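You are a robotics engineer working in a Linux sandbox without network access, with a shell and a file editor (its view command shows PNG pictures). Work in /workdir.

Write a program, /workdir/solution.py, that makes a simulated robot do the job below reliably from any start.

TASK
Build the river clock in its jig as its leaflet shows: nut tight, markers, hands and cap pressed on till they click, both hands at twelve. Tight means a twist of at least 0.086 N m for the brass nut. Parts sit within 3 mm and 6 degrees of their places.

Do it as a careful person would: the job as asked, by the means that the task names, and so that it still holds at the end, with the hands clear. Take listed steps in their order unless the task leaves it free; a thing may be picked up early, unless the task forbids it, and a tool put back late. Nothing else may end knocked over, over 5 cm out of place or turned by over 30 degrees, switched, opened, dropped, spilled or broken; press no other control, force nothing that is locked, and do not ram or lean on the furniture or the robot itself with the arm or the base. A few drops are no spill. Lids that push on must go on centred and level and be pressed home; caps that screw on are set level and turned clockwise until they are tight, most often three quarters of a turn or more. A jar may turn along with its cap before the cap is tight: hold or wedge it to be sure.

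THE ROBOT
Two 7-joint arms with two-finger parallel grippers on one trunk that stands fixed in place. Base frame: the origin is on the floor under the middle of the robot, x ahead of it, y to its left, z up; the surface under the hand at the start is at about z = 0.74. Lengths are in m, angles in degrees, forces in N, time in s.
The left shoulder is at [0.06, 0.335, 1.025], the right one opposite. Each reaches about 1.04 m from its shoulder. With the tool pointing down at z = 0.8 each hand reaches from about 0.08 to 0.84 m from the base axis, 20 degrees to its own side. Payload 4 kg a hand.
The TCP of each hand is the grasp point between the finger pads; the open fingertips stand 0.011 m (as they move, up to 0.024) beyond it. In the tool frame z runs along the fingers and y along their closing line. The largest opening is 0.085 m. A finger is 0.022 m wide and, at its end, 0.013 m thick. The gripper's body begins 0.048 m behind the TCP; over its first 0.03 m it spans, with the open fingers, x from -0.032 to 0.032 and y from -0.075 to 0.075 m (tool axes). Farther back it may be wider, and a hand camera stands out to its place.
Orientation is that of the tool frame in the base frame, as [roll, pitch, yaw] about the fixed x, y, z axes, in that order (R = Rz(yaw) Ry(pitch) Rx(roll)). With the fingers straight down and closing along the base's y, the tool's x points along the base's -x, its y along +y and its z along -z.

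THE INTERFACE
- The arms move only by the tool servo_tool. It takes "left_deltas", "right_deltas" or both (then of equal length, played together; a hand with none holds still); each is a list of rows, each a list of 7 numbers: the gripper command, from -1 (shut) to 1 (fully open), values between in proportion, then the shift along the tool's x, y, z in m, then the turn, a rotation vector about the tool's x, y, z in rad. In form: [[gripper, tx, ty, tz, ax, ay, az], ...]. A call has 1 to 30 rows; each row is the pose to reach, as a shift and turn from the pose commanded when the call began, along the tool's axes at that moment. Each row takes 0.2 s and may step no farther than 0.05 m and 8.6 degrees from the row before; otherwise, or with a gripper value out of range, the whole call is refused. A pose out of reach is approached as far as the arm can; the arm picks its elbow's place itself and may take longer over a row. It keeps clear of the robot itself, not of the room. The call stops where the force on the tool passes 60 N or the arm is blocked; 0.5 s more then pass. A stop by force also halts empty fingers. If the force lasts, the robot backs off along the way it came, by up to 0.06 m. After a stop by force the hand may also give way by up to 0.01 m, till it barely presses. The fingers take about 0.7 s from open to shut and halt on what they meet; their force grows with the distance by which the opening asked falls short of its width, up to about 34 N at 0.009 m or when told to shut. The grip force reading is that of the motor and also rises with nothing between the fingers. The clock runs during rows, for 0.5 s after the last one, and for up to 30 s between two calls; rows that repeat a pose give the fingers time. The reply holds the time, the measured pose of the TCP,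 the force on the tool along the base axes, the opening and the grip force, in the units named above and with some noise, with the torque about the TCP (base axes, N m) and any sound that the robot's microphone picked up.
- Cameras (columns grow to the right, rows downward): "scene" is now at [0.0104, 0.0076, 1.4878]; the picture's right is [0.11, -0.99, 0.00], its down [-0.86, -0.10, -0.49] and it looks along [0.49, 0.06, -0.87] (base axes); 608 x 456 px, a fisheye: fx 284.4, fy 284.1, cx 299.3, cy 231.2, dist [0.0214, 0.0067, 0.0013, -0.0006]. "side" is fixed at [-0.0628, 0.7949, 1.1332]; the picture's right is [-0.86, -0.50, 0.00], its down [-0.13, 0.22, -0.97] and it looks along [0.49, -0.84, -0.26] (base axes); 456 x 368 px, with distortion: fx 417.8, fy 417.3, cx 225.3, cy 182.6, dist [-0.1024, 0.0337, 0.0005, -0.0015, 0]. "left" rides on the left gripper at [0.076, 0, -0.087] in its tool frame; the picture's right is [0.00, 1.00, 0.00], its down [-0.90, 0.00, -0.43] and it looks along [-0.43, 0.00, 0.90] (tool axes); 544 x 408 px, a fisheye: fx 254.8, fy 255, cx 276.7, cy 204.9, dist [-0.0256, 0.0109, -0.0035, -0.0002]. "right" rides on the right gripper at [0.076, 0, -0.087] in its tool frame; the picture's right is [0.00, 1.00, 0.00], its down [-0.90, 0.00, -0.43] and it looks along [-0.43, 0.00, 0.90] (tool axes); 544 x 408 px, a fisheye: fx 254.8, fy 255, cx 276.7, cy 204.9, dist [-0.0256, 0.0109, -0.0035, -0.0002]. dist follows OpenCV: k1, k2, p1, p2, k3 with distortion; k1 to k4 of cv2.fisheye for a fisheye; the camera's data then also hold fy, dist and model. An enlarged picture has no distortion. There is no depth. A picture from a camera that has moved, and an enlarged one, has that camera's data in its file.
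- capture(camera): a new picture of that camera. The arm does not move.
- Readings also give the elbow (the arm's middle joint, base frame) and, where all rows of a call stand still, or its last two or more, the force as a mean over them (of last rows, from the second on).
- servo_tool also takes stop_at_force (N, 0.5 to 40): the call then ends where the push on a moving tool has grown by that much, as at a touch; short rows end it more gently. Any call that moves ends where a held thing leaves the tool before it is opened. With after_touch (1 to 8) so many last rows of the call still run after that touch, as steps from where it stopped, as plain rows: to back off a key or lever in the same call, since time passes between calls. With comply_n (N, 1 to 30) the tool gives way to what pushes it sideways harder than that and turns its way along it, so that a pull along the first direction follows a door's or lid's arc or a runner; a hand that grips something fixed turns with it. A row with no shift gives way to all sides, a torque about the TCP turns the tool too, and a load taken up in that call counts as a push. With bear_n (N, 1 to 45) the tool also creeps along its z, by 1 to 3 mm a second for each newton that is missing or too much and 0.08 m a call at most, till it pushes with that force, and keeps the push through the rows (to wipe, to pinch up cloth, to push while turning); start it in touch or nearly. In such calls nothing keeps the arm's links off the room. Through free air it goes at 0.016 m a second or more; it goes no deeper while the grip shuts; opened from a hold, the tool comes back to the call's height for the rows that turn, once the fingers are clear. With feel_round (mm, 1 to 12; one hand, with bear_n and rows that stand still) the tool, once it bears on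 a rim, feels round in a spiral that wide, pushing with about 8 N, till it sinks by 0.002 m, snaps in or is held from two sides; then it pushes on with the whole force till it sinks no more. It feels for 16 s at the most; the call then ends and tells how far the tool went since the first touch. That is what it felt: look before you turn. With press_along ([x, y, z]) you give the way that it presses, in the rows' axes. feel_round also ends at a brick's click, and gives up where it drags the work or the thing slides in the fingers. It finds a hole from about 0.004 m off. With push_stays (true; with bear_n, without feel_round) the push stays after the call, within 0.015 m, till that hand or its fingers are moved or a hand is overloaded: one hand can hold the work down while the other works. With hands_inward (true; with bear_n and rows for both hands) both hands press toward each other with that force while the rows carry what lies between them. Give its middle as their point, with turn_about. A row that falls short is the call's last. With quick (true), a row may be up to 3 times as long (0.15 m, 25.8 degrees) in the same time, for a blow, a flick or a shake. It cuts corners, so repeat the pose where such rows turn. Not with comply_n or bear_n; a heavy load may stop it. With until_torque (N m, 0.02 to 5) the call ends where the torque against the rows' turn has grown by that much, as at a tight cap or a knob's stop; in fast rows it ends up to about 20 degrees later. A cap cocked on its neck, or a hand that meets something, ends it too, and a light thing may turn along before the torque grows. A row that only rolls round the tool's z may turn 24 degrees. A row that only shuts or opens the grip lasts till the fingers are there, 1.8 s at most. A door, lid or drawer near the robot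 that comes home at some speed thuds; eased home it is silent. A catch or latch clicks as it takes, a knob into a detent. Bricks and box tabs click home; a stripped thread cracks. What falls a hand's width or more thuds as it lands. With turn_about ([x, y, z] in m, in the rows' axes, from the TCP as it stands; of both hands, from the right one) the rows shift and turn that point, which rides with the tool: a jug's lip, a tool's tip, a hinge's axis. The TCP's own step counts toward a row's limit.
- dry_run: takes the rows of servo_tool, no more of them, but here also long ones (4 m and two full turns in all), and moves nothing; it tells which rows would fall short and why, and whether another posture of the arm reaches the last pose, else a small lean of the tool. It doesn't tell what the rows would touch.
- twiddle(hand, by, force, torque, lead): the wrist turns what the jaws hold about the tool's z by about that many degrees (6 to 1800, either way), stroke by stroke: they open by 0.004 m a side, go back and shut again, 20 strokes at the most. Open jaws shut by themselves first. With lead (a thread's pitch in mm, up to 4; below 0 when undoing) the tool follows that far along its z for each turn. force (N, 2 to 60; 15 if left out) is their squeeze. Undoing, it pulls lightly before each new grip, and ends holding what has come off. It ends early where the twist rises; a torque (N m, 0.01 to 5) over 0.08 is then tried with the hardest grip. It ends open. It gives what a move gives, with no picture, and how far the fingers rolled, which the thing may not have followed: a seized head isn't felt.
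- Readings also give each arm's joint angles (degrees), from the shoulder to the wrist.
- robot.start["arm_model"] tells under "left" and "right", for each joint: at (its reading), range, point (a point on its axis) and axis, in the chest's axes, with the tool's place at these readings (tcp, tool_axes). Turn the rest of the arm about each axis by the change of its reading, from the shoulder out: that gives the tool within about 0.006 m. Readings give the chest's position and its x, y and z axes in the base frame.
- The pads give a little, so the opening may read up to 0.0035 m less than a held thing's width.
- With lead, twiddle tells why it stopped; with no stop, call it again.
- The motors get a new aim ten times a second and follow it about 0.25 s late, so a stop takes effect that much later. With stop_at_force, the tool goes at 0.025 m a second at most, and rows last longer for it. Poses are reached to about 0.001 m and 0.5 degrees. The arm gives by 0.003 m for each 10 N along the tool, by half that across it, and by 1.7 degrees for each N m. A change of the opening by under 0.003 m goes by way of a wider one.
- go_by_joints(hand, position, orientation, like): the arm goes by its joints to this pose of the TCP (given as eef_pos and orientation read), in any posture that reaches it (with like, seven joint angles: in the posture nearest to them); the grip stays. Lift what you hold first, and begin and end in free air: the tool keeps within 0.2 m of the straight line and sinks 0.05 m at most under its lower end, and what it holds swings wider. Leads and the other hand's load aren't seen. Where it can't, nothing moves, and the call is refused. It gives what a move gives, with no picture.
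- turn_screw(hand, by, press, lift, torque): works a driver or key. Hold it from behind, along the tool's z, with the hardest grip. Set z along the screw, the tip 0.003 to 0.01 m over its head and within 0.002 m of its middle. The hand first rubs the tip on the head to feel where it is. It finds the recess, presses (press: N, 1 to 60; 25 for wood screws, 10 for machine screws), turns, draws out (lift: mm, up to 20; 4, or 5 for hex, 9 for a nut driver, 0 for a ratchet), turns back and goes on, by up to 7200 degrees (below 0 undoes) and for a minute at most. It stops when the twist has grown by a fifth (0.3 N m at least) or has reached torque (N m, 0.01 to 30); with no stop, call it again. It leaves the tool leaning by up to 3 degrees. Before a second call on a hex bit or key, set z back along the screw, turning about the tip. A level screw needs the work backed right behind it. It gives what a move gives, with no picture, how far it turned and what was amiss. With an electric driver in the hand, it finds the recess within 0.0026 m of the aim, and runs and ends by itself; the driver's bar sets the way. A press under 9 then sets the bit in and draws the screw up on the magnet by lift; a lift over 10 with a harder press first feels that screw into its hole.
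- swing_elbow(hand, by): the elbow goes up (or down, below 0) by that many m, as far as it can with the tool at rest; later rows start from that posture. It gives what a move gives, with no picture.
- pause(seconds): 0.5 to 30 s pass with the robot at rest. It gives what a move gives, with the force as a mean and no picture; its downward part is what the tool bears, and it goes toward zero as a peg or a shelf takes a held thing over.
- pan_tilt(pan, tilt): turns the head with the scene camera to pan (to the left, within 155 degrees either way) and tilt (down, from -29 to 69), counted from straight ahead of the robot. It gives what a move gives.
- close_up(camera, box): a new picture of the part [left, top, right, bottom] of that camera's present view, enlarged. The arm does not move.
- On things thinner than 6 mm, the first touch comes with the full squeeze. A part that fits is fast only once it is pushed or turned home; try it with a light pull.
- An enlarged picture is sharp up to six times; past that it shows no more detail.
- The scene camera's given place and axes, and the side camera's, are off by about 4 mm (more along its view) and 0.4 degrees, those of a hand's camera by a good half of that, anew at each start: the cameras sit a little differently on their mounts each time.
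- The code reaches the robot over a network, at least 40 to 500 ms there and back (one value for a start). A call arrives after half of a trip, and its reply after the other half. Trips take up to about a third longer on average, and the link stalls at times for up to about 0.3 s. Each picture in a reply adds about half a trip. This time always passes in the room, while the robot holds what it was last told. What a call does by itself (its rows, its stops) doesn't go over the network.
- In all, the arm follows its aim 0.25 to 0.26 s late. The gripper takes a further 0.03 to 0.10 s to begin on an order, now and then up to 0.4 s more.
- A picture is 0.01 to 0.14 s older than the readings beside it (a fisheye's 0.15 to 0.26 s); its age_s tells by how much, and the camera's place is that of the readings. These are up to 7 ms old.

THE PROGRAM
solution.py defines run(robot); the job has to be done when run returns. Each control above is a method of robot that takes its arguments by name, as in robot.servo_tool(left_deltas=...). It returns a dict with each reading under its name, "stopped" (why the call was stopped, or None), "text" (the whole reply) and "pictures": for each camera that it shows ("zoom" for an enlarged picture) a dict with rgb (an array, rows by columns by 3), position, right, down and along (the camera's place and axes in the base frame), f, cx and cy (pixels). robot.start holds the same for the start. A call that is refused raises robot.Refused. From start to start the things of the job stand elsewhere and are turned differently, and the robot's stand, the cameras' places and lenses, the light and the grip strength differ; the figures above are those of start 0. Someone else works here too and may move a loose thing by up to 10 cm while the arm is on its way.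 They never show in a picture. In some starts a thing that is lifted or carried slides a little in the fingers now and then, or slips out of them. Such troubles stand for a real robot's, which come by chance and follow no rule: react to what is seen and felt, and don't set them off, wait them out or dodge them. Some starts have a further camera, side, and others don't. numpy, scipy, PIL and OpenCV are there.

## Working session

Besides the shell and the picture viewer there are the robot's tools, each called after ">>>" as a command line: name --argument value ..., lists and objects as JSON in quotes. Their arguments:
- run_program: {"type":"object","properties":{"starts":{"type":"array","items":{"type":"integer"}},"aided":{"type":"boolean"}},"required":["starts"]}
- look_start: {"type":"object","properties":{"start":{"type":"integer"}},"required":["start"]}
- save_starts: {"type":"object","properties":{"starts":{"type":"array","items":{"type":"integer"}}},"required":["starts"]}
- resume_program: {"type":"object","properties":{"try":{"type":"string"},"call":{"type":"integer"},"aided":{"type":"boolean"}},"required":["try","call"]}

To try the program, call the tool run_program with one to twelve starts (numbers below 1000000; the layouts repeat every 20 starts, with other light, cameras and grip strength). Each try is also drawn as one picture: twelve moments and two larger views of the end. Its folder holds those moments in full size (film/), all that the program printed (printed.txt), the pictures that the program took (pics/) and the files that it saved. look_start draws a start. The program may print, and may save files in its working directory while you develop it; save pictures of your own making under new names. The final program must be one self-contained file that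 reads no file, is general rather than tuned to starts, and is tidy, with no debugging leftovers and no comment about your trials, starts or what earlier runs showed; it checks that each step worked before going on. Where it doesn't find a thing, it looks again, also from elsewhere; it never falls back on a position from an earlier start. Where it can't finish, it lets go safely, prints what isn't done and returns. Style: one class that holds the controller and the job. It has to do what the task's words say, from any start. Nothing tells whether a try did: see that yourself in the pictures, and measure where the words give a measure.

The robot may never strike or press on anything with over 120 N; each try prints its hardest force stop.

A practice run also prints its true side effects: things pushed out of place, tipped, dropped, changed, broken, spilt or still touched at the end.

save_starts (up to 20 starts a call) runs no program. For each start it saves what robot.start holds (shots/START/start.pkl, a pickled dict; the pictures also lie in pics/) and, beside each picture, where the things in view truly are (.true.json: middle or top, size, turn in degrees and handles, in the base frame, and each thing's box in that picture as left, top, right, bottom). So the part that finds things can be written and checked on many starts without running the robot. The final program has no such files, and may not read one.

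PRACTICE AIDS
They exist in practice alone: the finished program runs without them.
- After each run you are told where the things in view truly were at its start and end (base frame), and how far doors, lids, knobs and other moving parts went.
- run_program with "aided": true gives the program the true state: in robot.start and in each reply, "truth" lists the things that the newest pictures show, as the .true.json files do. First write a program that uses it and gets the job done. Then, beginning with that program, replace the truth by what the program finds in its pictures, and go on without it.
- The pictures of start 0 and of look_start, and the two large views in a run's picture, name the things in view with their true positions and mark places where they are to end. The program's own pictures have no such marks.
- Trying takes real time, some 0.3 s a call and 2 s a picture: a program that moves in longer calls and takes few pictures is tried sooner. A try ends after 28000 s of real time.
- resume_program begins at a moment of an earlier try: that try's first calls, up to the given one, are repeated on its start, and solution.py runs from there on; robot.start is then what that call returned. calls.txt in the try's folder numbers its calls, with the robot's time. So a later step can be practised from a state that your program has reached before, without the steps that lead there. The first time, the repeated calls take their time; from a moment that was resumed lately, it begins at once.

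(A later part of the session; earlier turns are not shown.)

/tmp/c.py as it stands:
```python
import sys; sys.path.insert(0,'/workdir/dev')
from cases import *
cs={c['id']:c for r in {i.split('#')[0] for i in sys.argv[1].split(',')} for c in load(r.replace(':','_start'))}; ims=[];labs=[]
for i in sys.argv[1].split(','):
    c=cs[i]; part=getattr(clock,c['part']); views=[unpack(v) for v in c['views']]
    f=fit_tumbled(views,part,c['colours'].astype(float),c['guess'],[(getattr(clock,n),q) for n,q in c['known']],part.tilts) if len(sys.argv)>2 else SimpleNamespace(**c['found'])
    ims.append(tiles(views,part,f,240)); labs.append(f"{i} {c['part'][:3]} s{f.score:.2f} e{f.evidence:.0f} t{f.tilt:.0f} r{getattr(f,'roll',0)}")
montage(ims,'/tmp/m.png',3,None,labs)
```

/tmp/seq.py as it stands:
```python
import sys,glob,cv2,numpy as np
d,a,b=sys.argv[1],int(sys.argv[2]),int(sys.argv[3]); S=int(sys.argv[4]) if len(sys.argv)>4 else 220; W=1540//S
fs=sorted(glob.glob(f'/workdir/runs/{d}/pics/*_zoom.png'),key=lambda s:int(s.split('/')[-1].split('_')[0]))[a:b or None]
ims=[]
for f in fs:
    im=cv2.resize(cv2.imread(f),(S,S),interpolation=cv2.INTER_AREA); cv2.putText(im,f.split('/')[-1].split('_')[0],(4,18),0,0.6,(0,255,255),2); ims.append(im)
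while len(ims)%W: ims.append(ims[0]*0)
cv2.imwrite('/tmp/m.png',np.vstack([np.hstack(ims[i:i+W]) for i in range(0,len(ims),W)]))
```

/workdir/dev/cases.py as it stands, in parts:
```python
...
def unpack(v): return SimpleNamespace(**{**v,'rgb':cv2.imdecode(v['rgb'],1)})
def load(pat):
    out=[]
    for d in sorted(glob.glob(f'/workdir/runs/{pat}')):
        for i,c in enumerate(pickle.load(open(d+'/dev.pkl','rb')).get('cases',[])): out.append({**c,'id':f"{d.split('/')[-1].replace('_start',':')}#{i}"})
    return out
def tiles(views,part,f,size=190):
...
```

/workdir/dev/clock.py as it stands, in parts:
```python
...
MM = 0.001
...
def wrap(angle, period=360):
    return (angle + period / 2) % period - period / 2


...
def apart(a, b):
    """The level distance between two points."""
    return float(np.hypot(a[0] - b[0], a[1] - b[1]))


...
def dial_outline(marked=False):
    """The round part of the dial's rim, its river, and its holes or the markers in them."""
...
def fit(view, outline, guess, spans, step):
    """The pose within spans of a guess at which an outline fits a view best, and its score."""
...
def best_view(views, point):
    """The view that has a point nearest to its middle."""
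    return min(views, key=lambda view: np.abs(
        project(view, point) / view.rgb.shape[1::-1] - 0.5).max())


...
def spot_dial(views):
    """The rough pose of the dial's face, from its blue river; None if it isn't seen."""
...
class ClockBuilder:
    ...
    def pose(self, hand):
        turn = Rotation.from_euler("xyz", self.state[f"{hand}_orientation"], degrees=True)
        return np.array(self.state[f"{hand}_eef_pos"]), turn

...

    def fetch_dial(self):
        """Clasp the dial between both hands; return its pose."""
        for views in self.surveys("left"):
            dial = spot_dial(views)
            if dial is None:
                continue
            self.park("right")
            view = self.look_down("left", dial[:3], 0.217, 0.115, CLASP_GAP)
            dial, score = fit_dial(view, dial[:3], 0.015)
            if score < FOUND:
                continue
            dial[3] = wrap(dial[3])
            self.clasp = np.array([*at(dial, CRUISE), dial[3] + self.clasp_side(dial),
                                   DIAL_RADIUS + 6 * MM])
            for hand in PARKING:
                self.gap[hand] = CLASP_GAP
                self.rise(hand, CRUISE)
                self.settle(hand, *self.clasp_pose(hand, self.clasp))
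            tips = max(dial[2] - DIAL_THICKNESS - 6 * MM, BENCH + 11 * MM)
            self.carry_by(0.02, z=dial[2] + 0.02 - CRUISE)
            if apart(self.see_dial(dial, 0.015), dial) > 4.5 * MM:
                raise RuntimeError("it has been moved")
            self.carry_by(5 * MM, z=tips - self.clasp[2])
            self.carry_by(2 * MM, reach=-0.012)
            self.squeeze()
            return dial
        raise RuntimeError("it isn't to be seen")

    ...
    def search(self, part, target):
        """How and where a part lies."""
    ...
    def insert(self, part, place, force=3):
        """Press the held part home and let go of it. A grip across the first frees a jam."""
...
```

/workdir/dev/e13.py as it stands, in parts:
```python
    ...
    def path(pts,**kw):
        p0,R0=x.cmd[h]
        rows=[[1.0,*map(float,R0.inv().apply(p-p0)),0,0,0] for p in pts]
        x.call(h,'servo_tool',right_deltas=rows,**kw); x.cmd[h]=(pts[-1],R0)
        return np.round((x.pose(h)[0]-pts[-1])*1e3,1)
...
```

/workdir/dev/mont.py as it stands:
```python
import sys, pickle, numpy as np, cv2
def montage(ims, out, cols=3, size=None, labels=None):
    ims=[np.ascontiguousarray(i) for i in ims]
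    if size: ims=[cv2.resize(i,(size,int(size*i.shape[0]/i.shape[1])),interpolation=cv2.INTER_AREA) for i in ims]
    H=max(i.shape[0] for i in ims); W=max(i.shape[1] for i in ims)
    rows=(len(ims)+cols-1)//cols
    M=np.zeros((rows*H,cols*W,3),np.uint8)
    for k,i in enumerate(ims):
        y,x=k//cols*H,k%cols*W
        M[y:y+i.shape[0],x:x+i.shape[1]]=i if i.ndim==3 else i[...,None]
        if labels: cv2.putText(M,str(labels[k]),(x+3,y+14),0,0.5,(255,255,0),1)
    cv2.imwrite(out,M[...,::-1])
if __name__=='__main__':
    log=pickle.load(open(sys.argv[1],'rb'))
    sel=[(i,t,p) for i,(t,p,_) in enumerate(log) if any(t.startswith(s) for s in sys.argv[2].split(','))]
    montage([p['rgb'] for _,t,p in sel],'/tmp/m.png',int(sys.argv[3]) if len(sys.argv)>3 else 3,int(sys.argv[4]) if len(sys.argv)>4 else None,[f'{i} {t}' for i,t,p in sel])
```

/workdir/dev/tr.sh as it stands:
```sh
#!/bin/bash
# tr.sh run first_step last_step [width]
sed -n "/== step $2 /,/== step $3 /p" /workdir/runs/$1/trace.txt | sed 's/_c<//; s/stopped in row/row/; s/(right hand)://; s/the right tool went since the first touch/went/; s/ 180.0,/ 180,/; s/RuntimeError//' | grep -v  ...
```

```bash
cd /workdir; dev/tr.sh 053_start116 14 15 170 | grep -E "==|!!|DROP|TUMBLED|PLAN" | head -70; echo; sed -n '/== step 14/,/== step 15/p' runs/053_start116/trace.txt | grep CHANGES | head -12
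```

```text
== step 14 marker 5 after call 419
    DROP at [417.0 -60.2 840.8]
!!  marker 5 ('forced drop')
    TUMBLED#5 MAPLE ev 20 score 0.17 guess [411.5 38.6 827.9] at [407.8 0.4 734.8] yaw 292 tilt 126 roll 0
    TUMBLED#6 MAPLE ev 31 score 0.35 guess [411.5 38.6 827.9] at [410.3 40.8 822.2] yaw 113 tilt 144 roll 0
    TUMBLED#7 MAPLE ev -11 score 0.18 guess [423.0 -201.0 754.5] at [450.7 -205.8 728.2] yaw 266 tilt 60 roll 0
    TUMBLED#8 MAPLE ev 41 score 0.45 guess [423.0 -201.0 754.5] at [422.4 -201.2 749.1] yaw 161 tilt 168 roll 0
    TUMBLED#9 MAPLE ev 43 score 0.32 guess [420.5 -31.0 747.0] at [414.4 -8.5 757.4] yaw 161 tilt 126 roll 0
    TUMBLED#10 MAPLE ev 75 score 0.71 guess [420.5 -31.0 747.0] at [423.8 -29.2 746.2] yaw 319 tilt 174 roll 0
    TUMBLED#11 MAPLE ev -0 score 0.20 guess [518.5 62.3 832.0] at [537.1 68.5 819.6] yaw 161 tilt 162 roll 0
    TUMBLED#12 MAPLE ev 32 score 0.37 guess [518.5 62.3 832.0] at [519.5 37.3 820.7] yaw 251 tilt 144 roll 0
    TUMBLED#13 MAPLE ev 0 score 0.17 guess [455.4 123.7 832.0] at [459.2 134.2 831.5] yaw 285 tilt 144 roll 0
    TUMBLED#14 MAPLE ev 28 score 0.39 guess [455.4 123.7 832.0] at [443.2 149.3 825.7] yaw 101 tilt 138 roll 0
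    TUMBLED#15 MAPLE ev -25 score 0.09 guess [697.3 -455.7 747.0] at [674.9 -447.1 736.9] yaw 67 tilt 42 roll 0
    TUMBLED#16 MAPLE ev 6 score 0.21 guess [697.3 -455.7 747.0] at [693.8 -460.1 742.8] yaw 82 tilt 60 roll 0
    TUMBLED#17 MAPLE ev -24 score 0.08 guess [669.0 -462.3 747.0] at [649.9 -445.0 739.8] yaw 218 tilt 144 roll 0
    TUMBLED#18 MAPLE ev 5 score 0.20 guess [669.0 -462.3 747.0] at [679.1 -459.6 744.6] yaw 97 tilt 90 roll 0
    TUMBLED#19 MAPLE ev 4 score 0.21 guess [441.8 4.9 832.0] at [464.7 4.2 826.0] yaw 139 tilt 30 roll 0
    TUMBLED#20 MAPLE ev 28 score 0.35 guess [441.8 4.9 832.0] at [457.5 -13.3 828.3] yaw 307 tilt 162 roll 0
    TUMBLED#21 MAPLE ev 1 score 0.19 guess [410.7 52.9 832.0] at [406.9 67.2 824.8] yaw 236 tilt 30 roll 0
    TUMBLED#22 MAPLE ev 26 score 0.33 guess [410.7 52.9 832.0] at [412.8 38.7 819.6] yaw 64 tilt 162 roll 0
    TUMBLED#23 MAPLE ev 15 score 0.17 guess [279.7 -123.9 747.0] at [304.4 -142.5 736.6] yaw 71 tilt 84 roll 0
    TUMBLED#24 MAPLE ev 23 score 0.31 guess [279.7 -123.9 747.0] at [297.7 -116.7 764.6] yaw 232 tilt 150 roll 0
    TUMBLED#25 MAPLE ev 0 score 0.29 guess [530.3 56.0 832.0] at [535.4 69.0 821.6] yaw 8 tilt 12 roll 0
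    TUMBLED#26 MAPLE ev 34 score 0.37 guess [530.3 56.0 832.0] at [521.2 36.8 822.4] yaw 292 tilt 138 roll 0
    TUMBLED#27 MAPLE ev 1 score 0.16 guess [472.8 -5.4 832.0] at [466.9 7.1 818.3] yaw 150 tilt 132 roll 0
    TUMBLED#28 MAPLE ev 27 score 0.41 guess [472.8 -5.4 832.0] at [460.2 -9.3 824.8] yaw 262 tilt 96 roll 0
    TUMBLED#29 MAPLE ev -34 score 0.04 guess [327.6 -56.1 747.0] at [310.2 -63.6 775.0] yaw 8 tilt 6 roll 0
    TUMBLED#30 MAPLE ev 5 score 0.19 guess [327.6 -56.1 747.0] at [308.5 -65.2 766.2] yaw 281 tilt 120 roll 0
    TUMBLED#31 MAPLE ev -25 score 0.06 guess [336.8 -16.9 747.0] at [332.6 -22.6 737.4] yaw 266 tilt 162 roll 0
    TUMBLED#32 MAPLE ev 4 score 0.18 guess [336.8 -16.9 747.0] at [329.7 -19.1 737.0] yaw 150 tilt 150 roll 0
    TUMBLED#33 MAPLE ev 0 score 0.16 guess [417.4 64.4 832.0] at [406.2 65.6 826.5] yaw 169 tilt 144 roll 0
    TUMBLED#34 MAPLE ev 28 score 0.34 guess [417.4 64.4 832.0] at [412.9 39.0 820.3] yaw 79 tilt 162 roll 0
    TUMBLED#35 MAPLE ev 45 score 0.27 guess [391.0 37.6 832.0] at [382.2 20.3 807.1] yaw 274 tilt 60 roll 0
    TUMBLED#36 MAPLE ev 45 score 0.48 guess [391.0 37.6 832.0] at [381.8 44.5 817.0] yaw -4 tilt 174 roll 0
    TUMBLED#37 MAPLE ev -5 score 0.12 guess [475.0 30.4 832.0] at [462.1 8.0 827.7] yaw 67 tilt 12 roll 0
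    TUMBLED#38 MAPLE ev 18 score 0.29 guess [475.0 30.4 832.0] at [485.8 47.0 823.3] yaw 60 tilt 108 roll 0
    TUMBLED#39 MAPLE ev 2 score 0.20 guess [539.5 66.1 832.0] at [534.1 69.1 829.9] yaw 180 tilt 144 roll 0
    TUMBLED#40 MAPLE ev 22 score 0.36 guess [539.5 66.1 832.0] at [534.9 67.4 827.7] yaw 34 tilt 114 roll 0
!!  marker 5 ("it isn't to be seen")
    TUMBLED#41 MAPLE ev 20 score 0.18 guess [411.5 38.6 827.9] at [406.6 1.2 732.7] yaw 289 tilt 126 roll 0
    TUMBLED#42 MAPLE ev 31 score 0.35 guess [411.5 38.6 827.9] at [409.8 35.2 821.4] yaw 244 tilt 144 roll 0
    TUMBLED#43 MAPLE ev -12 score 0.25 guess [423.0 -201.0 754.5] at [423.1 -200.9 750.1] yaw 173 tilt 168 roll 0
    TUMBLED#44 MAPLE ev 41 score 0.45 guess [423.0 -201.0 754.5] at [423.1 -200.9 750.1] yaw 169 tilt 168 roll 0
    TUMBLED#45 MAPLE ev 44 score 0.33 guess [420.5 -31.0 747.0] at [414.2 -7.9 758.4] yaw 161 tilt 126 roll 0
    TUMBLED#46 MAPLE ev 75 score 0.71 guess [420.5 -31.0 747.0] at [423.6 -28.5 747.7] yaw -8 tilt 174 roll 0
    TUMBLED#47 MAPLE ev 1 score 0.21 guess [518.4 62.6 832.0] at [536.7 68.3 820.8] yaw 158 tilt 162 roll 0
    TUMBLED#48 MAPLE ev 32 score 0.36 guess [518.4 62.6 832.0] at [519.9 36.9 822.9] yaw 263 tilt 138 roll 0
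    TUMBLED#49 MAPLE ev -44 score -0.03 guess [662.4 -414.7 747.0] at [680.1 -445.5 738.9] yaw 308 tilt 150 roll 0
    TUMBLED#50 MAPLE ev 7 score 0.19 guess [662.4 -414.7 747.0] at [659.4 -448.7 735.3] yaw 353 tilt 126 roll 0
    TUMBLED#51 MAPLE ev -37 score -0.01 guess [701.5 -430.6 747.0] at [698.3 -390.4 801.4] yaw 127 tilt 24 roll 0
    TUMBLED#52 MAPLE ev 10 score 0.22 guess [701.5 -430.6 747.0] at [719.6 -466.4 715.0] yaw 229 tilt 144 roll 0
    TUMBLED#53 MAPLE ev -25 score 0.07 guess [669.1 -457.4 747.0] at [651.2 -444.8 740.4] yaw 221 tilt 144 roll 0
    TUMBLED#54 MAPLE ev 2 score 0.17 guess [669.1 -457.4 747.0] at [679.9 -478.5 717.8] yaw 128 tilt 36 roll 0
    TUMBLED#55 MAPLE ev -29 score 0.06 guess [332.7 -115.4 747.0] at [312.3 -97.2 776.9] yaw 49 tilt 18 roll 0
    TUMBLED#56 MAPLE ev 5 score 0.20 guess [332.7 -115.4 747.0] at [313.4 -118.6 791.1] yaw 71 tilt 60 roll 0
    TUMBLED#57 MAPLE ev -18 score 0.11 guess [315.2 -249.2 747.0] at [341.5 -251.9 737.8] yaw 255 tilt 114 roll 0
    TUMBLED#58 MAPLE ev 7 score 0.19 guess [315.2 -249.2 747.0] at [304.0 -253.5 738.4] yaw 274 tilt 126 roll 0
    TUMBLED#59 MAPLE ev -32 score 0.05 guess [315.2 -90.7 747.0] at [302.5 -61.0 735.1] yaw 97 tilt 156 roll 0
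    TUMBLED#60 MAPLE ev 9 score 0.21 guess [315.2 -90.7 747.0] at [290.4 -104.8 744.4] yaw 304 tilt 150 roll 0
    TUMBLED#61 MAPLE ev 4 score 0.21 guess [442.1 4.8 832.0] at [464.6 5.1 826.4] yaw 154 tilt 30 roll 0
    TUMBLED#62 MAPLE ev 27 score 0.34 guess [442.1 4.8 832.0] at [456.1 -15.5 823.4] yaw 338 tilt 162 roll 0
    TUMBLED#63 MAPLE ev 28 score 0.17 guess [411.1 53.2 832.0] at [376.9 62.7 820.5] yaw 75 tilt 90 roll 0
    TUMBLED#64 MAPLE ev 18 score 0.28 guess [411.1 53.2 832.0] at [415.2 36.1 838.9] yaw 94 tilt 126 roll 0
    TUMBLED#65 MAPLE ev -2 score 0.16 guess [416.8 63.6 832.0] at [404.6 64.4 822.4] yaw 53 tilt 18 roll 0
    TUMBLED#66 MAPLE ev 29 score 0.34 guess [416.8 63.6 832.0] at [410.1 41.0 820.5] yaw 112 tilt 150 roll 0
    TUMBLED#67 MAPLE ev 4 score 0.20 guess [539.1 66.1 832.0] at [531.2 68.1 825.5] yaw 150 tilt 150 roll 0
    TUMBLED#68 MAPLE ev 24 score 0.31 guess [539.1 66.1 832.0] at [538.6 61.7 846.6] yaw 116 tilt 162 roll 0
    TUMBLED#69 MAPLE ev -0 score 0.17 guess [477.0 126.1 832.0] at [468.2 131.1 827.0] yaw 45 tilt 18 roll 0
    TUMBLED#70 MAPLE ev 27 score 0.33 guess [477.0 126.1 832.0] at [498.7 126.7 819.9] yaw 23 tilt 156 roll 0

    CHANGES [501.5 141.0]
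    CHANGES [415.5 -30.0] [506.7 136.5] [577.1 67.9]
    CHANGES [714.5 -425.5] [415.5 -30.5] [755.0 -456.5] [661.0 -456.5] [689.0 -450.0]
    CHANGES [374.9 124.8] [533.0 129.0] [429.7 -36.6] [286.5 -125.3] [416.0 61.5] [457.0 47.8]
    CHANGES [296.5 256.7] [302.4 -100.8] [430.8 135.3] [354.3 63.0] [310.0 186.0] [451.7 2.6] [311.8 -41.2] [343.0 150.5]
    CHANGES [502.5 141.5]
    CHANGES [415.0 -30.0] [506.8 136.7] [577.0 68.3]
    CHANGES [742.7 -418.8] [693.2 -425.2] [415.5 -30.5] [661.1 -451.7] [757.0 -450.0] [654.5 -409.5]
    CHANGES [375.0 125.5] [533.8 129.6] [430.4 -36.3] [457.5 48.7] [416.0 61.5] [338.0 -117.0] [305.0 -124.0] [321.0 -247.0]
    CHANGES [453.6 2.6] [353.8 61.6] [433.3 144.1] [515.4 64.9] [438.0 -17.2] [337.5 151.5]
    CHANGES [501.5 141.0]
    CHANGES [415.5 -30.0] [506.8 137.1] [577.0 68.3]
```

```bash
cd /workdir; cat dev/cases.py | head -60; cat /tmp/riv3.py; ls runs | wc -l; ls runs/053_start107
```

```text
"""cases.py RUNGLOB [from] [to] [refit]: montage of the tumbled fits"""
import sys,pickle,glob,time,cv2,numpy as np
sys.path.insert(0,'/workdir/dev')
import clock; from clock import *
from mont import montage
def unpack(v): return SimpleNamespace(**{**v,'rgb':cv2.imdecode(v['rgb'],1)})
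def load(pat):
    out=[]
    for d in sorted(glob.glob(f'/workdir/runs/{pat}')):
        for i,c in enumerate(pickle.load(open(d+'/dev.pkl','rb')).get('cases',[])): out.append({**c,'id':f"{d.split('/')[-1].replace('_start',':')}#{i}"})
    return out
def tiles(views,part,f,size=190):
    ims=[]
    for v in views:
        hs=[cv2.convexHull(project(v,tumbled(f.yaw,f.tilt,getattr(f,"roll",0)).apply(s)+f.middle))[:,0] for s in solids(part)]; uv=np.concatenate(hs).repeat(2,0)
        c=project(v,f.middle); r=v.f*(0.022+part.middle[0])/np.linalg.norm(v.origin-f.middle); k=size/2/r
        A=np.array([[k,0,size/2-k*c[0]],[0,k,size/2-k*c[1]]]); im=cv2.warpAffine(v.rgb,A,(size,size),flags=cv2.INTER_AREA)
        for p in (uv@A[:,:2].T+A[:,2])[::2]: cv2.circle(im,tuple(np.round(p*16).astype(int)),10,(255,0,255),-1,cv2.LINE_AA,4)
        ims.append(im)
    return np.concatenate(ims,1)
if __name__=='__main__':
    a=sys.argv[1:]+[None]*3; cs=load(a[0])[int(a[1] or 0):int(a[2] or 999)]; ims=[];labs=[]
    for c in cs:
        part=getattr(clock,c['part']); views=[unpack(v) for v in c['views']]
        f=fit_tumbled(views,part,c['colours'].astype(float),c['guess'],[(getattr(clock,n),q) for n,q in c['known']],part.tilts) if a[3] else SimpleNamespace(**c['found'])
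        t=c['truth'][0] if c['truth'] else None
        ims.append(tiles(views,part,f)); labs.append(f"{c['id'].split(':')[1]} {c['part'][:3]} s{f.score:.2f} e{f.evidence:.0f} t{f.tilt:.0f}"+(f"/{t['tilt']} d{np.linalg.norm(f.middle-t['centre'])*1000:.0f}" if t else ''))
    montage(ims,'/tmp/m.png',4,None,labs)
import sys; sys.path.insert(0,'/tmp')
from riv import *
from multiprocessing import Pool
cv2.setNumThreads(1)
data=pickle.load(open('/tmp/dials.pkl','rb'))
def one(d):
    name,v,pose,s=d; v=unpack(v); t=time.time()
    fits=[fit(v,dial_outline(),[*(pose[:3]+[.006,-.005,0]),yaw],[.015,.015,0,45],4*MM) for yaw in range(0,360,90)]; t=time.time()-t
    fits.sort(key=lambda p:-p[1]); p,sc=fits[0]
    return f"{name[1:3]}:{name[9:]} {s}>{sc:.2f}/{fits[1][1]:.2f} d{apart(p,pose)*1000:.1f} {wrap(p[3]-pose[3]):.1f} {t:.1f}s"
if __name__=='__main__': print('; '.join(Pool(2).map(one,data)))
158
calls.txt
dev.pkl
film
film.png
pics
printed.txt
solution.py
trace.txt
```

```bash
cd /workdir; cat > /tmp/sd.py <<'EOF'
import sys; sys.path.insert(0,'/workdir/dev')
from cases import *
import re
from multiprocessing import Pool
cv2.setNumThreads(1)
def one(d):
    try: p=pickle.load(open(d+'/dev.pkl','rb')); views=[unpack(v) for v in p['refs'][1][0]]
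    except Exception as e: return None
    if not views: return None
    t=time.time(); pose=spot_dial(views); t=time.time()-t
    m=[re.search(r'score ([\d.]+) at \[([-\d. ]+)\] yaw ([-\d.]+)',l) for l in open(d+'/trace.txt') if 'fetch_dial' in l and 'FIT' in l]
    if pose is None: return d[-14:]+' NONE'
    sc=fit(best_view(views,pose[:3]),dial_outline(),pose,[0,0,0,0],0.2*MM)[1]
    if not m: return f'{d[-14:]} ? {sc:.2f}'
    b=max(m,key=lambda m:float(m[1])); q=np.array(b[2].split(),float)*MM
    return f"{d.split('/')[-1].replace('_start',':')} d{apart(pose,q)*1000:.0f} y{wrap(pose[3]-float(b[3])):.0f} {t:.1f}s"
if __name__=='__main__':
    ds=sorted(glob.glob('/workdir/runs/0[45]*'))
    print('; '.join(x for x in Pool(2).map(one,ds) if x))
EOF
python3 /tmp/sd.py
```

```text
040:4 d4 y0 13.0s; 042:7 d2 y-0 14.7s; 042:8 d4 y0 14.3s; 042:9 d2 y0 14.2s; ns/046_start10 ? 0.44; 046:11 d4 y-0 14.8s; ns/046_start12 ? 0.36; 046:13 d3 y0 13.7s; ns/046_start14 ? 0.43; 046:15 d5 y-2 15.3s; 046:16 d2 y0 14.4s; 046:17 d1 y-0 14.4s; 047:1000 d3 y-0 13.7s; 047:1001 d1 y0 14.0s; 047:1002 d5 y0 14.4s; 047:1003 d2 y-0 13.5s; 047:1004 d1 y0 14.3s; /047_start1005 ? 0.44; 047:1006 d2 y0 14.2s; /047_start1007 ? 0.42; 047:1008 d1 y-0 15.8s; 047:1009 d2 y-0 13.4s; 049:1000 d2 y-0 13.0s; 049:1005 d2 y-0 14.3s; 049:1007 d1 y0 14.8s; 049:1009 d0 y-1 13.8s; 049:31 d2 y-0 13.6s; 049:32 d0 y-0 15.1s; 049:33 d4 y0 13.6s; 049:34 d3 y-0 13.7s; 049:35 d1 y-0 15.3s; 049:36 d5 y0 12.1s; 049:37 d2 y0 12.9s; 049:38 d3 y0 14.2s; ns/050_start41 ? 0.43; 050:42 d4 y-0 11.1s; 050:43 d1 y0 12.9s; ns/050_start44 ? 0.43; 050:45 d3 y-0 11.3s; 050:46 d0 y0 14.3s; ns/050_start47 ? 0.33; 050:48 d1 y0 14.4s; 050:49 d3 y1 11.6s; ns/050_start50 ? 0.37; 050:51 d2 y0 10.2s; 050:52 d4 y0 13.5s; /052_start2018 ? 0.44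; 052:53 d1 y-0 13.0s; 052:54 d1 y-0 12.2s; 052:55 d3 y-0 14.3s; 052:56 d3 y1 12.7s; ns/052_start62 ? 0.43; ns/052_start64 ? 0.34; ns/052_start66 ? 0.40; ns/052_start68 ? 0.41; ns/052_start69 ? 0.42; ns/052_start80 ? 0.38; ns/052_start87 ? 0.44; 053:102 d4 y-0 10.5s; 053:105 d2 y-0 10.4s; 053:107 d4 y180 10.9s; 053:110 d1 y-0 9.5s; 053:113 d2 y-0 10.4s; 053:116 d8 y-1 13.5s; ns/053_start81 ? 0.44; ns/053_start88 ? 0.41
```

```bash
cd /workdir; python3 /tmp/c.py "053:110#34,053:110#42,053:110#26,053:110#25,053:110#24,053:116#9,053:116#10,053:116#8,053:116#36"
```

```text
(no output)
```

View /tmp/m.png

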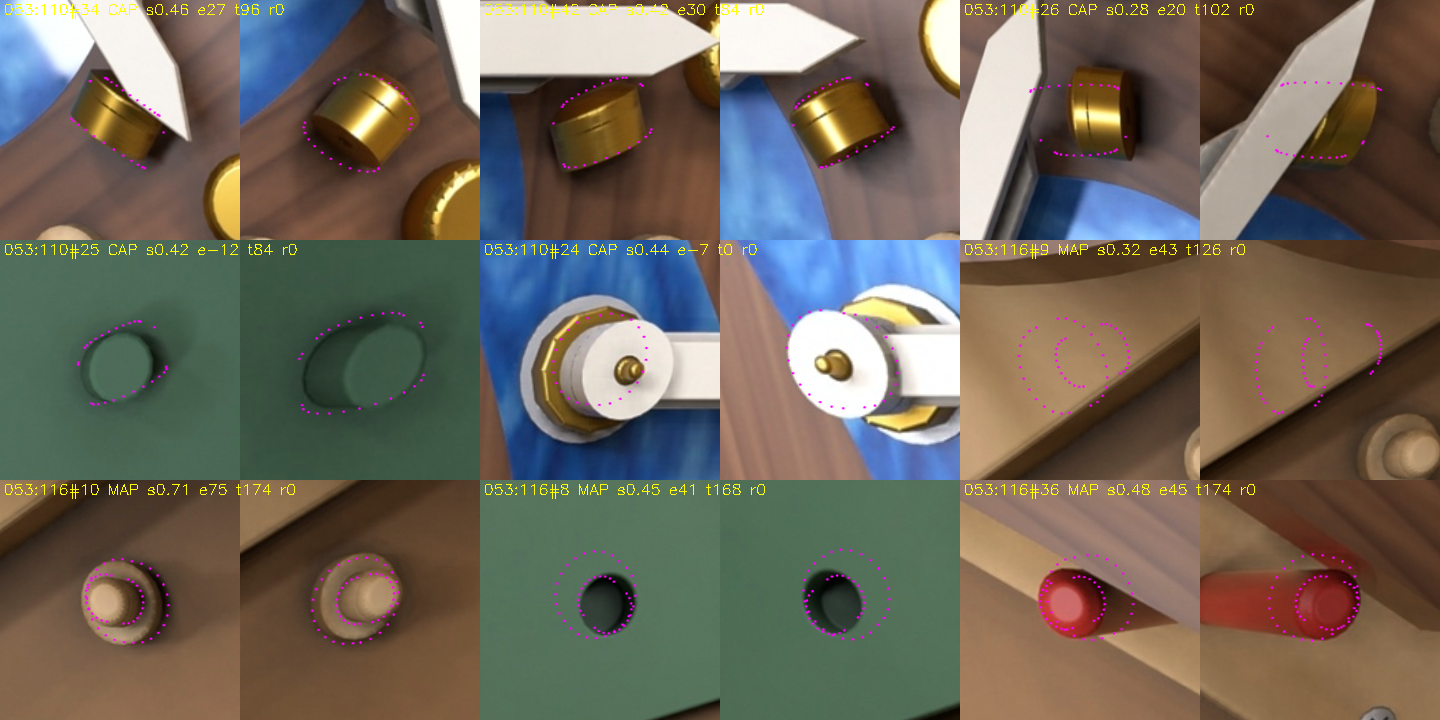

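```bash
cd /workdir; cat > /tmp/mid.py <<'EOF'
import sys; sys.path.insert(0,'/workdir/dev')
from cases import *
cs=[]
for pat in ('04[4-9]*','05[0-3]*'):
    for d in sorted(glob.glob(f'/workdir/runs/{pat}')):
        try: cs+=load(d.split('/')[-1])
        except Exception as e: pass
print(len(cs))
sel=[c for c in cs if 0.36<c['found']['score']<0.5 and c['found']['evidence']>10 and c['colours'].any()]
print(len(sel)); ims=[];labs=[];last=None
for c in sel:
    f=SimpleNamespace(**c['found']); key=(c['id'].split('#')[0],tuple(np.round(f.middle[:2]/0.02)))
    if key in (last or []): continue
    last=(last or [])+[key]
    part=getattr(clock,c['part']); views=[unpack(v) for v in c['views']]
    ims.append(tiles(views,part,f,128)); labs.append(f"{c['id']} {c['part'][:2]} s{f.score:.2f} e{f.evidence:.0f}")
print(len(ims)); montage(ims[:48],'/tmp/m.png',6,None,labs[:48])
EOF
python3 /tmp/mid.py
```

```text
1543
69
37
```

View /tmp/m.png

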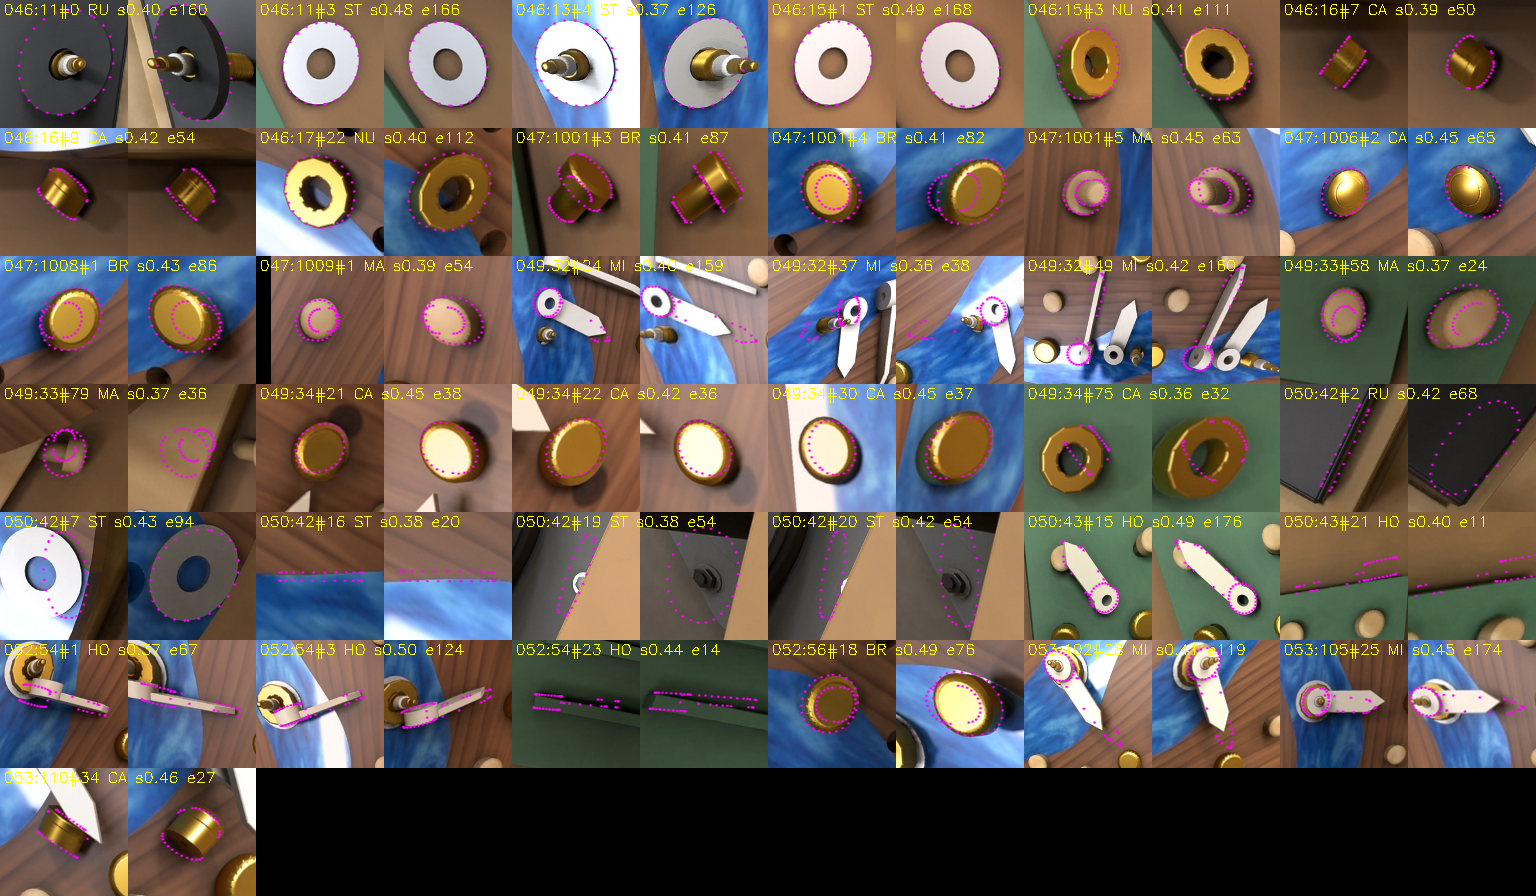

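```bash
cd /workdir; dev/tr.sh 053_start88 1 2 150 | grep -v "FIT.*fit_toppled" | grep -v spot_ | head -60; ls runs/053_start88/film
```

```text
== step 1 topple after call 14
15 t23.7 settle<travel l [358.5 274.1 840.3] 180.3,0.0,-77.4 F[0.5 -0.1 0.7] op75.1
    FIT#7 fetch_movement score 0.66 at [358.8 273.8 740.0] yaw 12.8 d [1.7 0.9 0.0] 0.0
17 t28.2 settle<fetch_movement l [360.4 274.3 767.5] 180.3,0.0,-77.4 F[0.2 0.3 0.4] op75.1
18 t29.9 grip<take l [360.4 274.3 767.9] 180.3,0.0,-77.4 F[0.1 0.0 -0.5] op55.7
19 t31.5 shift<fetch_movement l [360.5 275.0 789.0] 180.3,0.0,-77.4 F[0.5 -0.7 -0.4] op55.7
22 t36.5 travel<_topple_test l [358.3 273.7 914.0] 179.9,0.1,-120.0 F[-0.7 0.6 -0.2] op55.7
27 t43.6 settle<travel l [358.3 272.7 800.2] 180.2,-60.0,-120.3 F[0.1 0.4 0.2] op55.7
28 t45.0 _topple_test<timed l [358.8 274.8 799.8] 181.5,-83.8,-121.0 F[-0.6 0.8 0.6] op55.7
29 t46.0 grip<_topple_test l [359.0 274.7 799.6] 178.4,-83.5,-118.3 F[-1.1 0.3 2.8] op80.1
30 t47.4 _topple_test<timed l [359.6 274.5 849.2] 180.2,-60.0,-120.3 F[-0.5 0.3 0.4] op80.1
TOPPLED
41 t65.1 settle<travel l [399.9 376.0 1049.3] 180,-0.1,-90.0 F[0.9 0.4 -0.3] op80.1
43 t68.0 settle<travel l [571.2 375.9 1049.0] 179.9,-0.1,-90.0 F[0.8 -0.8 -0.2] op80.1
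45 t71.1 settle<travel l [570.4 156.6 1049.5] 180,-0.1,-90.0 F[-0.3 -1.0 0.7] op80.1
47 t74.0 settle<travel l [400.4 155.7 1050.0] 180,-0.1,-90.0 F[-0.1 0.1 0.6] op80.1
53 t84.7 settle<travel l [366.5 360.4 901.3] 179.9,-0.1,-90.0 F[-0.6 -0.1 -0.2] op75.0
57 t107.4 settle<travel l [365.3 285.6 887.2] 180,-0.1,68.2 F[0.6 -0.6 -0.7] op75.0
58 t109.2 settle<travel l [367.6 286.4 838.0] 180,0.0,68.1 F[-0.7 -0.5 -0.1] op75.0
59 t112.0 settle<tilt_movement_back l [367.0 284.2 788.6] 180,0.0,68.1 F[-0.4 0.0 -0.6] op75.0
60 t113.9 grip<take l [366.7 284.5 788.2] 180,0.0,68.1 F[-0.1 0.0 -0.4] op55.7
63 t122.2 travel<tilt_movement_back l [358.4 273.2 915.4] 180.1,0.1,-89.9 F[0.4 -0.1 0.5] op55.7
69 t130.3 settle<travel l [358.2 275.4 810.2] 179.9,-62.9,-89.9 F[0.2 0.1 -0.7] op55.7
70 t134.4 shift<probe l [358.4 272.9 774.5] 180.2,-63.0,-90.0 F[0.1 -0.3 0.0] op55.7 row 17 (left hand): touch
71 t135.4 grip<tilt_movement_back l [358.5 273.0 774.5] 180.2,-63.0,-90.1 F[-0.3 -0.2 -0.3] op74.7
TILT BACK True
83 t153.2 settle<travel l [399.5 376.5 1049.1] 180,0.0,-89.7 F[-0.1 -0.8 0.3] op74.7
85 t156.8 settle<travel l [569.6 375.9 1049.4] 180,0.0,-89.7 F[0.1 1.0 -0.2] op74.7
87 t160.0 settle<travel l [570.4 156.5 1050.6] 180,0.0,-89.7 F[1.0 -0.1 -0.1] op74.7
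89 t162.9 settle<travel l [400.1 156.6 1050.5] 180,0.0,-89.7 F[-1.2 -0.3 -0.1] op74.7
95 t175.1 settle<travel l [346.1 335.1 901.2] 180.1,0.0,-90.0 F[-0.5 0.2 0.8] op74.7
TILT BACK False
103 t203.9 settle<travel l [399.9 375.7 1048.8] 180.1,0.0,-89.8 F[0.7 0.4 0.4] op74.7
105 t206.8 settle<travel l [569.4 376.8 1049.3] 180.1,0.0,-89.8 F[-0.1 0.7 0.1] op74.7
107 t209.9 settle<travel l [569.4 155.7 1049.5] 180.1,0.0,-89.8 F[0.1 0.5 0.2] op74.7
109 t212.9 settle<travel l [400.7 155.9 1049.4] 180.1,0.0,-89.8 F[-0.4 0.1 0.7] op74.7
115 t225.3 settle<travel l [345.6 334.5 901.6] 180.1,0.1,-89.9 F[-0.3 0.2 0.2] op74.7
TILT BACK False
123 t251.9 settle<travel l [400.4 376.3 1049.2] 180.1,-0.1,-89.8 F[0.4 0.9 0.9] op74.7
125 t254.8 settle<travel l [569.1 376.1 1050.4] 180.1,-0.1,-89.8 F[-0.1 0.5 0.2] op74.7
127 t257.9 settle<travel l [570.8 157.5 1049.6] 180.1,-0.1,-89.8 F[0.0 -0.6 0.5] op74.7
129 t260.9 settle<travel l [401.0 155.2 1047.2] 180.1,-0.1,-89.8 F[0.7 0.7 -0.2] op74.7
135 t273.0 settle<travel l [347.5 334.9 900.9] 180.1,-0.1,-89.8 F[0.7 -0.1 -0.6] op74.7
TILT BACK False
143 t299.0 settle<travel l [399.3 376.7 1049.0] 180.1,0.0,-89.8 F[0.8 -0.8 0.1] op74.7
145 t301.9 settle<travel l [569.4 375.3 1048.1] 180.1,0.0,-89.9 F[1.1 0.3 -0.1] op74.7
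147 t305.0 settle<travel l [569.5 157.4 1047.8] 180.2,0.0,-89.7 F[-0.3 0.4 0.6] op74.7
149 t307.9 settle<travel l [398.9 156.9 1049.6] 180.2,0.0,-89.7 F[-0.1 -0.3 0.6] op74.7
== step 2 movement after call 150
00_0s.png
01_14s.png
02_36s.png
03_65s.png
04_101s.png
05_122s.png
06_146s.png
07_193s.png
08_242s.png
09_305s.png
10_366s.png
11_411s.png
```

```bash
cd /workdir; python3 /tmp/seq.py 053_start88 6 27 220
```

```text
(no output)
```

View /tmp/m.png

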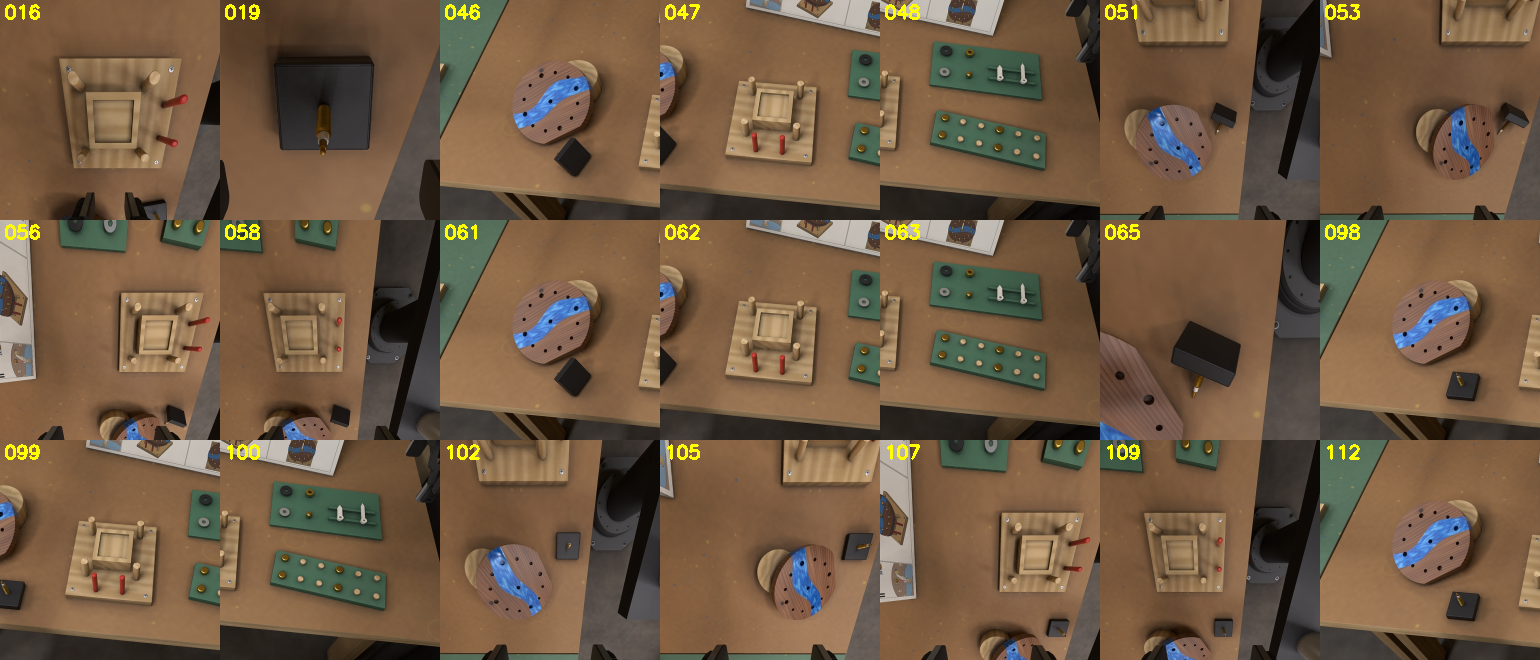

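```bash
cd /workdir; cat runs/053_start102/printed.txt; dev/tr.sh 053_start102 19 20 150 | grep -E "==|!!|DROP|TUMBLED|PLAN|FIT|pause|comes_loose|take" | head -50; echo; cat runs/053_start113/printed.txt;  dev/tr.sh 053_start113 10 11 150 | grep -E "==|!!|DROP|TUMBLED|PLAN|FIT|pause|comes_loose|take" | head -50; grep -n "out of reach" runs/053_start81/trace.txt | head -3 | cut -c1-200
```

```text
marker 12: forced drop
marker 9: forced drop
marker 5: forced drop
marker 1: forced drop
marker 1: it won't stand up
hour hand: forced drop
minute hand: forced drop
minute hand: the fingers missed it
cap: forced drop
cap: it isn't in its place
hand check: test time is over
hand check: test time is over
hand check: test time is over
hand check: test time is over
hand check: test time is over
hand check: test time is over
hand check: test time is over
hand check: test time is over
hand check: test time is over
Not done: hand check
t 2837.1 calls 1128
== step 19 marker 1 after call 583
    FIT#69 see<grasp score 0.56 at [413.7 -254.2 756.0] yaw 90.0 d [1.7 1.8 0.0] 0.0
589 t1498.6 grip<take r [413.8 -254.5 781.7] 179.9,-0.1,89.9 F[0.0 0.5 0.2] op11.9
    DROP at [457.3 -133.8 805.7]
!!  marker 1 ('forced drop')
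    TUMBLED#17 MAPLE ev 86 score 0.66 guess [442.8 -162.6 747.0] at [449.8 -157.9 744.2] yaw 244 tilt 72 roll 0
    PLAN cost 89 yaw 154 lean -0 later 0 tips [450.1 -157.2 740.0] plain True thin False ground 0.740
609 t1554.6 grip<take r [450.2 -157.2 764.5] 180,0.3,154.0 F[0.5 -1.3 1.6] op17.3
611 t1557.5 shift<comes_loose r [449.5 -156.0 767.3] 180,0.3,154.0 F[0.3 0.1 -1.0] op17.3
612 t1559.5 comes_loose<pick_up r [449.4 -156.0 767.1] 180,0.3,154.0 F[-0.9 0.6 -0.7] op17.3
    TUMBLED#18 MAPLE ev 114 score 0.72 guess [496.5 41.4 833.0] at [495.3 41.7 833.2] yaw 214 tilt 114 roll 0
    PLAN cost 46 yaw 214 lean -10 later 66 tips [492.7 40.0 827.9] plain False thin False ground 0.826
631 t1605.5 grip<take r [488.4 38.1 851.8] 180.2,10.0,-145.8 F[0.1 1.3 1.2] op12.1
633 t1608.2 shift<comes_loose r [488.4 37.2 856.0] 180.2,10.0,-145.7 F[0.4 0.3 0.3] op12.1
634 t1610.1 comes_loose<pick_up r [488.4 37.3 855.8] 180.2,10.0,-145.7 F[0.8 0.0 -0.2] op12.1
    TUMBLED#19 MAPLE ev 73 score 0.60 guess [497.0 40.6 833.0] at [486.6 60.5 833.7] yaw -4 tilt 180 roll 0
    PLAN cost 74 yaw 161 lean -10 later 66 tips [486.8 60.4 827.9] plain False thin False ground 0.826
665 t1680.6 grip<take r [482.6 60.9 851.9] 180,9.7,160.8 F[-1.3 -0.5 1.2] op12.0
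667 t1683.3 shift<comes_loose r [481.9 60.6 854.3] 180.1,9.7,160.8 F[-0.2 -0.2 0.8] op12.0
668 t1685.3 comes_loose<pick_up r [481.9 60.6 854.2] 180.1,9.7,160.8 F[0.5 0.2 0.8] op12.0
    TUMBLED#20 MAPLE ev 102 score 0.73 guess [497.3 40.2 833.0] at [499.2 28.6 834.0] yaw 128 tilt 90 roll 0
    PLAN cost 12 yaw 128 lean -20 later 66 tips [497.5 30.8 829.8] plain False thin False ground 0.826
698 t1748.4 grip<take r [492.9 36.7 853.4] 180,20.0,127.8 F[0.0 1.0 0.5] op12.1
700 t1751.1 shift<comes_loose r [492.7 36.6 856.2] 180,20.0,127.8 F[0.3 -0.4 -0.7] op12.1
701 t1753.0 comes_loose<pick_up r [492.7 36.5 856.0] 180,20.0,127.8 F[0.2 0.9 -0.2] op12.1
!!  marker 1 ("it won't stand up")
    TUMBLED#21 MAPLE ev 85 score 0.77 guess [496.6 41.3 833.0] at [495.6 42.2 837.0] yaw -4 tilt 0 roll 0
    PLAN cost 0 yaw 86 lean -0 later 0 tips [495.6 42.2 837.5] plain True thin False ground 0.826
    FIT#70 see<grasp score 0.55 at [496.4 41.3 836.0] yaw 86.0 d [0.8 -0.9 0.0] 0.0
729 t1807.5 grip<take r [496.5 40.8 861.9] 180.1,0.0,86.1 F[1.4 0.2 0.1] op11.9
    FIT#71 see<straighten score 0.19 at [521.0 40.5 850.1] yaw 89.9 d [0.3 -0.4 0.0] 0.0
    FIT#72 set_marker score 0.52 at [521.1 41.1 826.0] yaw 90.0 d [0.4 -0.1 0.0] 0.0
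== step 20 marker 2 after call 739

marker 12: forced drop
marker 3: the right arm: stopped in row 10 (right hand): the held thing left the tool; the commanded pose is now the measured one
marker 3: it won't stand up
marker 9: forced drop
marker 5: forced drop
marker 1: forced drop
hour hand: forced drop
minute hand: forced drop
cap: forced drop
The clock is built.
t 1953.5 calls 967
== step 10 marker 3 after call 214
    FIT#42 see<grasp score 0.49 at [448.0 -103.2 756.0] yaw 90.0 d [0.5 0.8 0.0] 0.0
220 t580.9 grip<take r [448.4 -102.0 780.5] 179.9,-0.1,90.0 F[-0.5 0.0 -0.4] op16.1
!!  marker 3 ('the right arm: row 10  the held thing left the tool; the commanded pose is now the measured one')
    TUMBLED#1 BRASS ev 88 score 0.80 guess [532.0 -43.4 747.0] at [535.0 -42.7 746.7] yaw 41 tilt 78 roll 0
    PLAN cost 88 yaw 131 lean -0 later 0 tips [534.4 -43.2 740.0] plain True thin False ground 0.740
237 t621.7 grip<take r [534.1 -42.0 763.7] 180,0.1,130.8 F[0.7 0.7 1.1] op17.7
239 t623.9 shift<comes_loose r [533.1 -42.1 766.8] 180.1,0.1,130.8 F[0.2 0.0 0.0] op17.7
240 t625.4 comes_loose<pick_up r [533.0 -42.1 766.6] 180.1,0.1,130.8 F[-0.1 -0.4 -0.2] op17.7
    TUMBLED#2 BRASS ev 66 score 0.75 guess [496.5 40.6 833.0] at [493.5 39.3 833.1] yaw 34 tilt 72 roll 0
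    PLAN cost 6 yaw 34 lean -10 later 62 tips [495.9 41.0 827.9] plain False thin False ground 0.826
259 t665.9 grip<take r [499.3 44.0 851.4] 180,9.6,33.8 F[0.0 -1.9 4.1] op15.8
261 t667.9 shift<comes_loose r [499.7 44.3 853.3] 180.2,9.9,33.9 F[-0.2 -0.6 -0.4] op15.8
262 t669.5 comes_loose<pick_up r [499.6 44.2 853.1] 180.2,9.9,33.9 F[0.2 -0.2 -0.9] op15.8
    TUMBLED#3 BRASS ev 68 score 0.75 guess [496.5 40.6 833.0] at [498.0 40.4 833.5] yaw 139 tilt 30 roll 0
    PLAN cost 2 yaw 139 lean -0 later 30 tips [496.4 41.8 829.8] plain True thin False ground 0.826
291 t724.8 grip<take r [495.8 41.7 854.3] 180.1,0.2,138.9 F[-0.3 -0.1 -0.1] op16.1
293 t727.1 shift<comes_loose r [496.1 41.2 856.5] 180.1,0.2,138.9 F[-0.2 -0.4 0.0] op16.1
294 t728.6 comes_loose<pick_up r [496.1 41.2 856.3] 180.1,0.2,138.9 F[0.0 -0.1 0.3] op16.1
    TUMBLED#4 BRASS ev 75 score 0.75 guess [496.5 40.6 833.0] at [500.3 38.8 831.6] yaw 304 tilt 72 roll 0
    PLAN cost 8 yaw -56 lean -10 later 62 tips [501.9 36.4 827.9] plain False thin False ground 0.826
316 t772.5 grip<take r [503.8 32.7 851.8] 180.1,9.8,-56.1 F[-1.6 -2.3 4.3] op15.9
318 t774.6 shift<comes_loose r [503.4 32.3 856.2] 180.2,10.0,-56.0 F[0.2 0.1 -0.2] op15.9
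319 t776.1 comes_loose<pick_up r [503.3 32.3 855.9] 180.2,10.0,-56.0 F[0.0 -0.5 -0.3] op15.9
!!  marker 3 ("it won't stand up")
    TUMBLED#5 BRASS ev 88 score 0.80 guess [496.5 40.6 833.0] at [497.0 38.4 833.5] yaw 64 tilt 12 roll 0
    PLAN cost 2 yaw 154 lean -0 later -0 tips [496.9 38.2 832.3] plain True thin False ground 0.826
    FIT#43 see<grasp score 0.44 at [497.2 38.2 836.0] yaw 154.0 d [0.1 -0.5 0.0] 0.0
347 t822.8 grip<take r [496.6 38.0 861.6] 179.9,0.0,153.9 F[0.5 -0.1 0.3] op15.6
    FIT#44 see<straighten score 0.42 at [467.8 7.4 849.2] yaw 90.2 d [0.1 1.3 0.0] 0.0
    FIT#45 set_marker score 0.45 at [468.3 7.8 826.0] yaw 90.0 d [0.7 1.1 0.0] 0.0
== step 11 marker 6 after call 357
26:26 t46.1 lean<travel l [380.0 269.1 914.9] 179.6,-45.3,-49.6 F[-0.5 0.7 -0.2] op55.8 left hand out of reach, approached as far as the arm can: row 1 (row 1: joint 4 at its end (1 is at the should
27:!!  topple RuntimeError('the left arm: out of reach')
```

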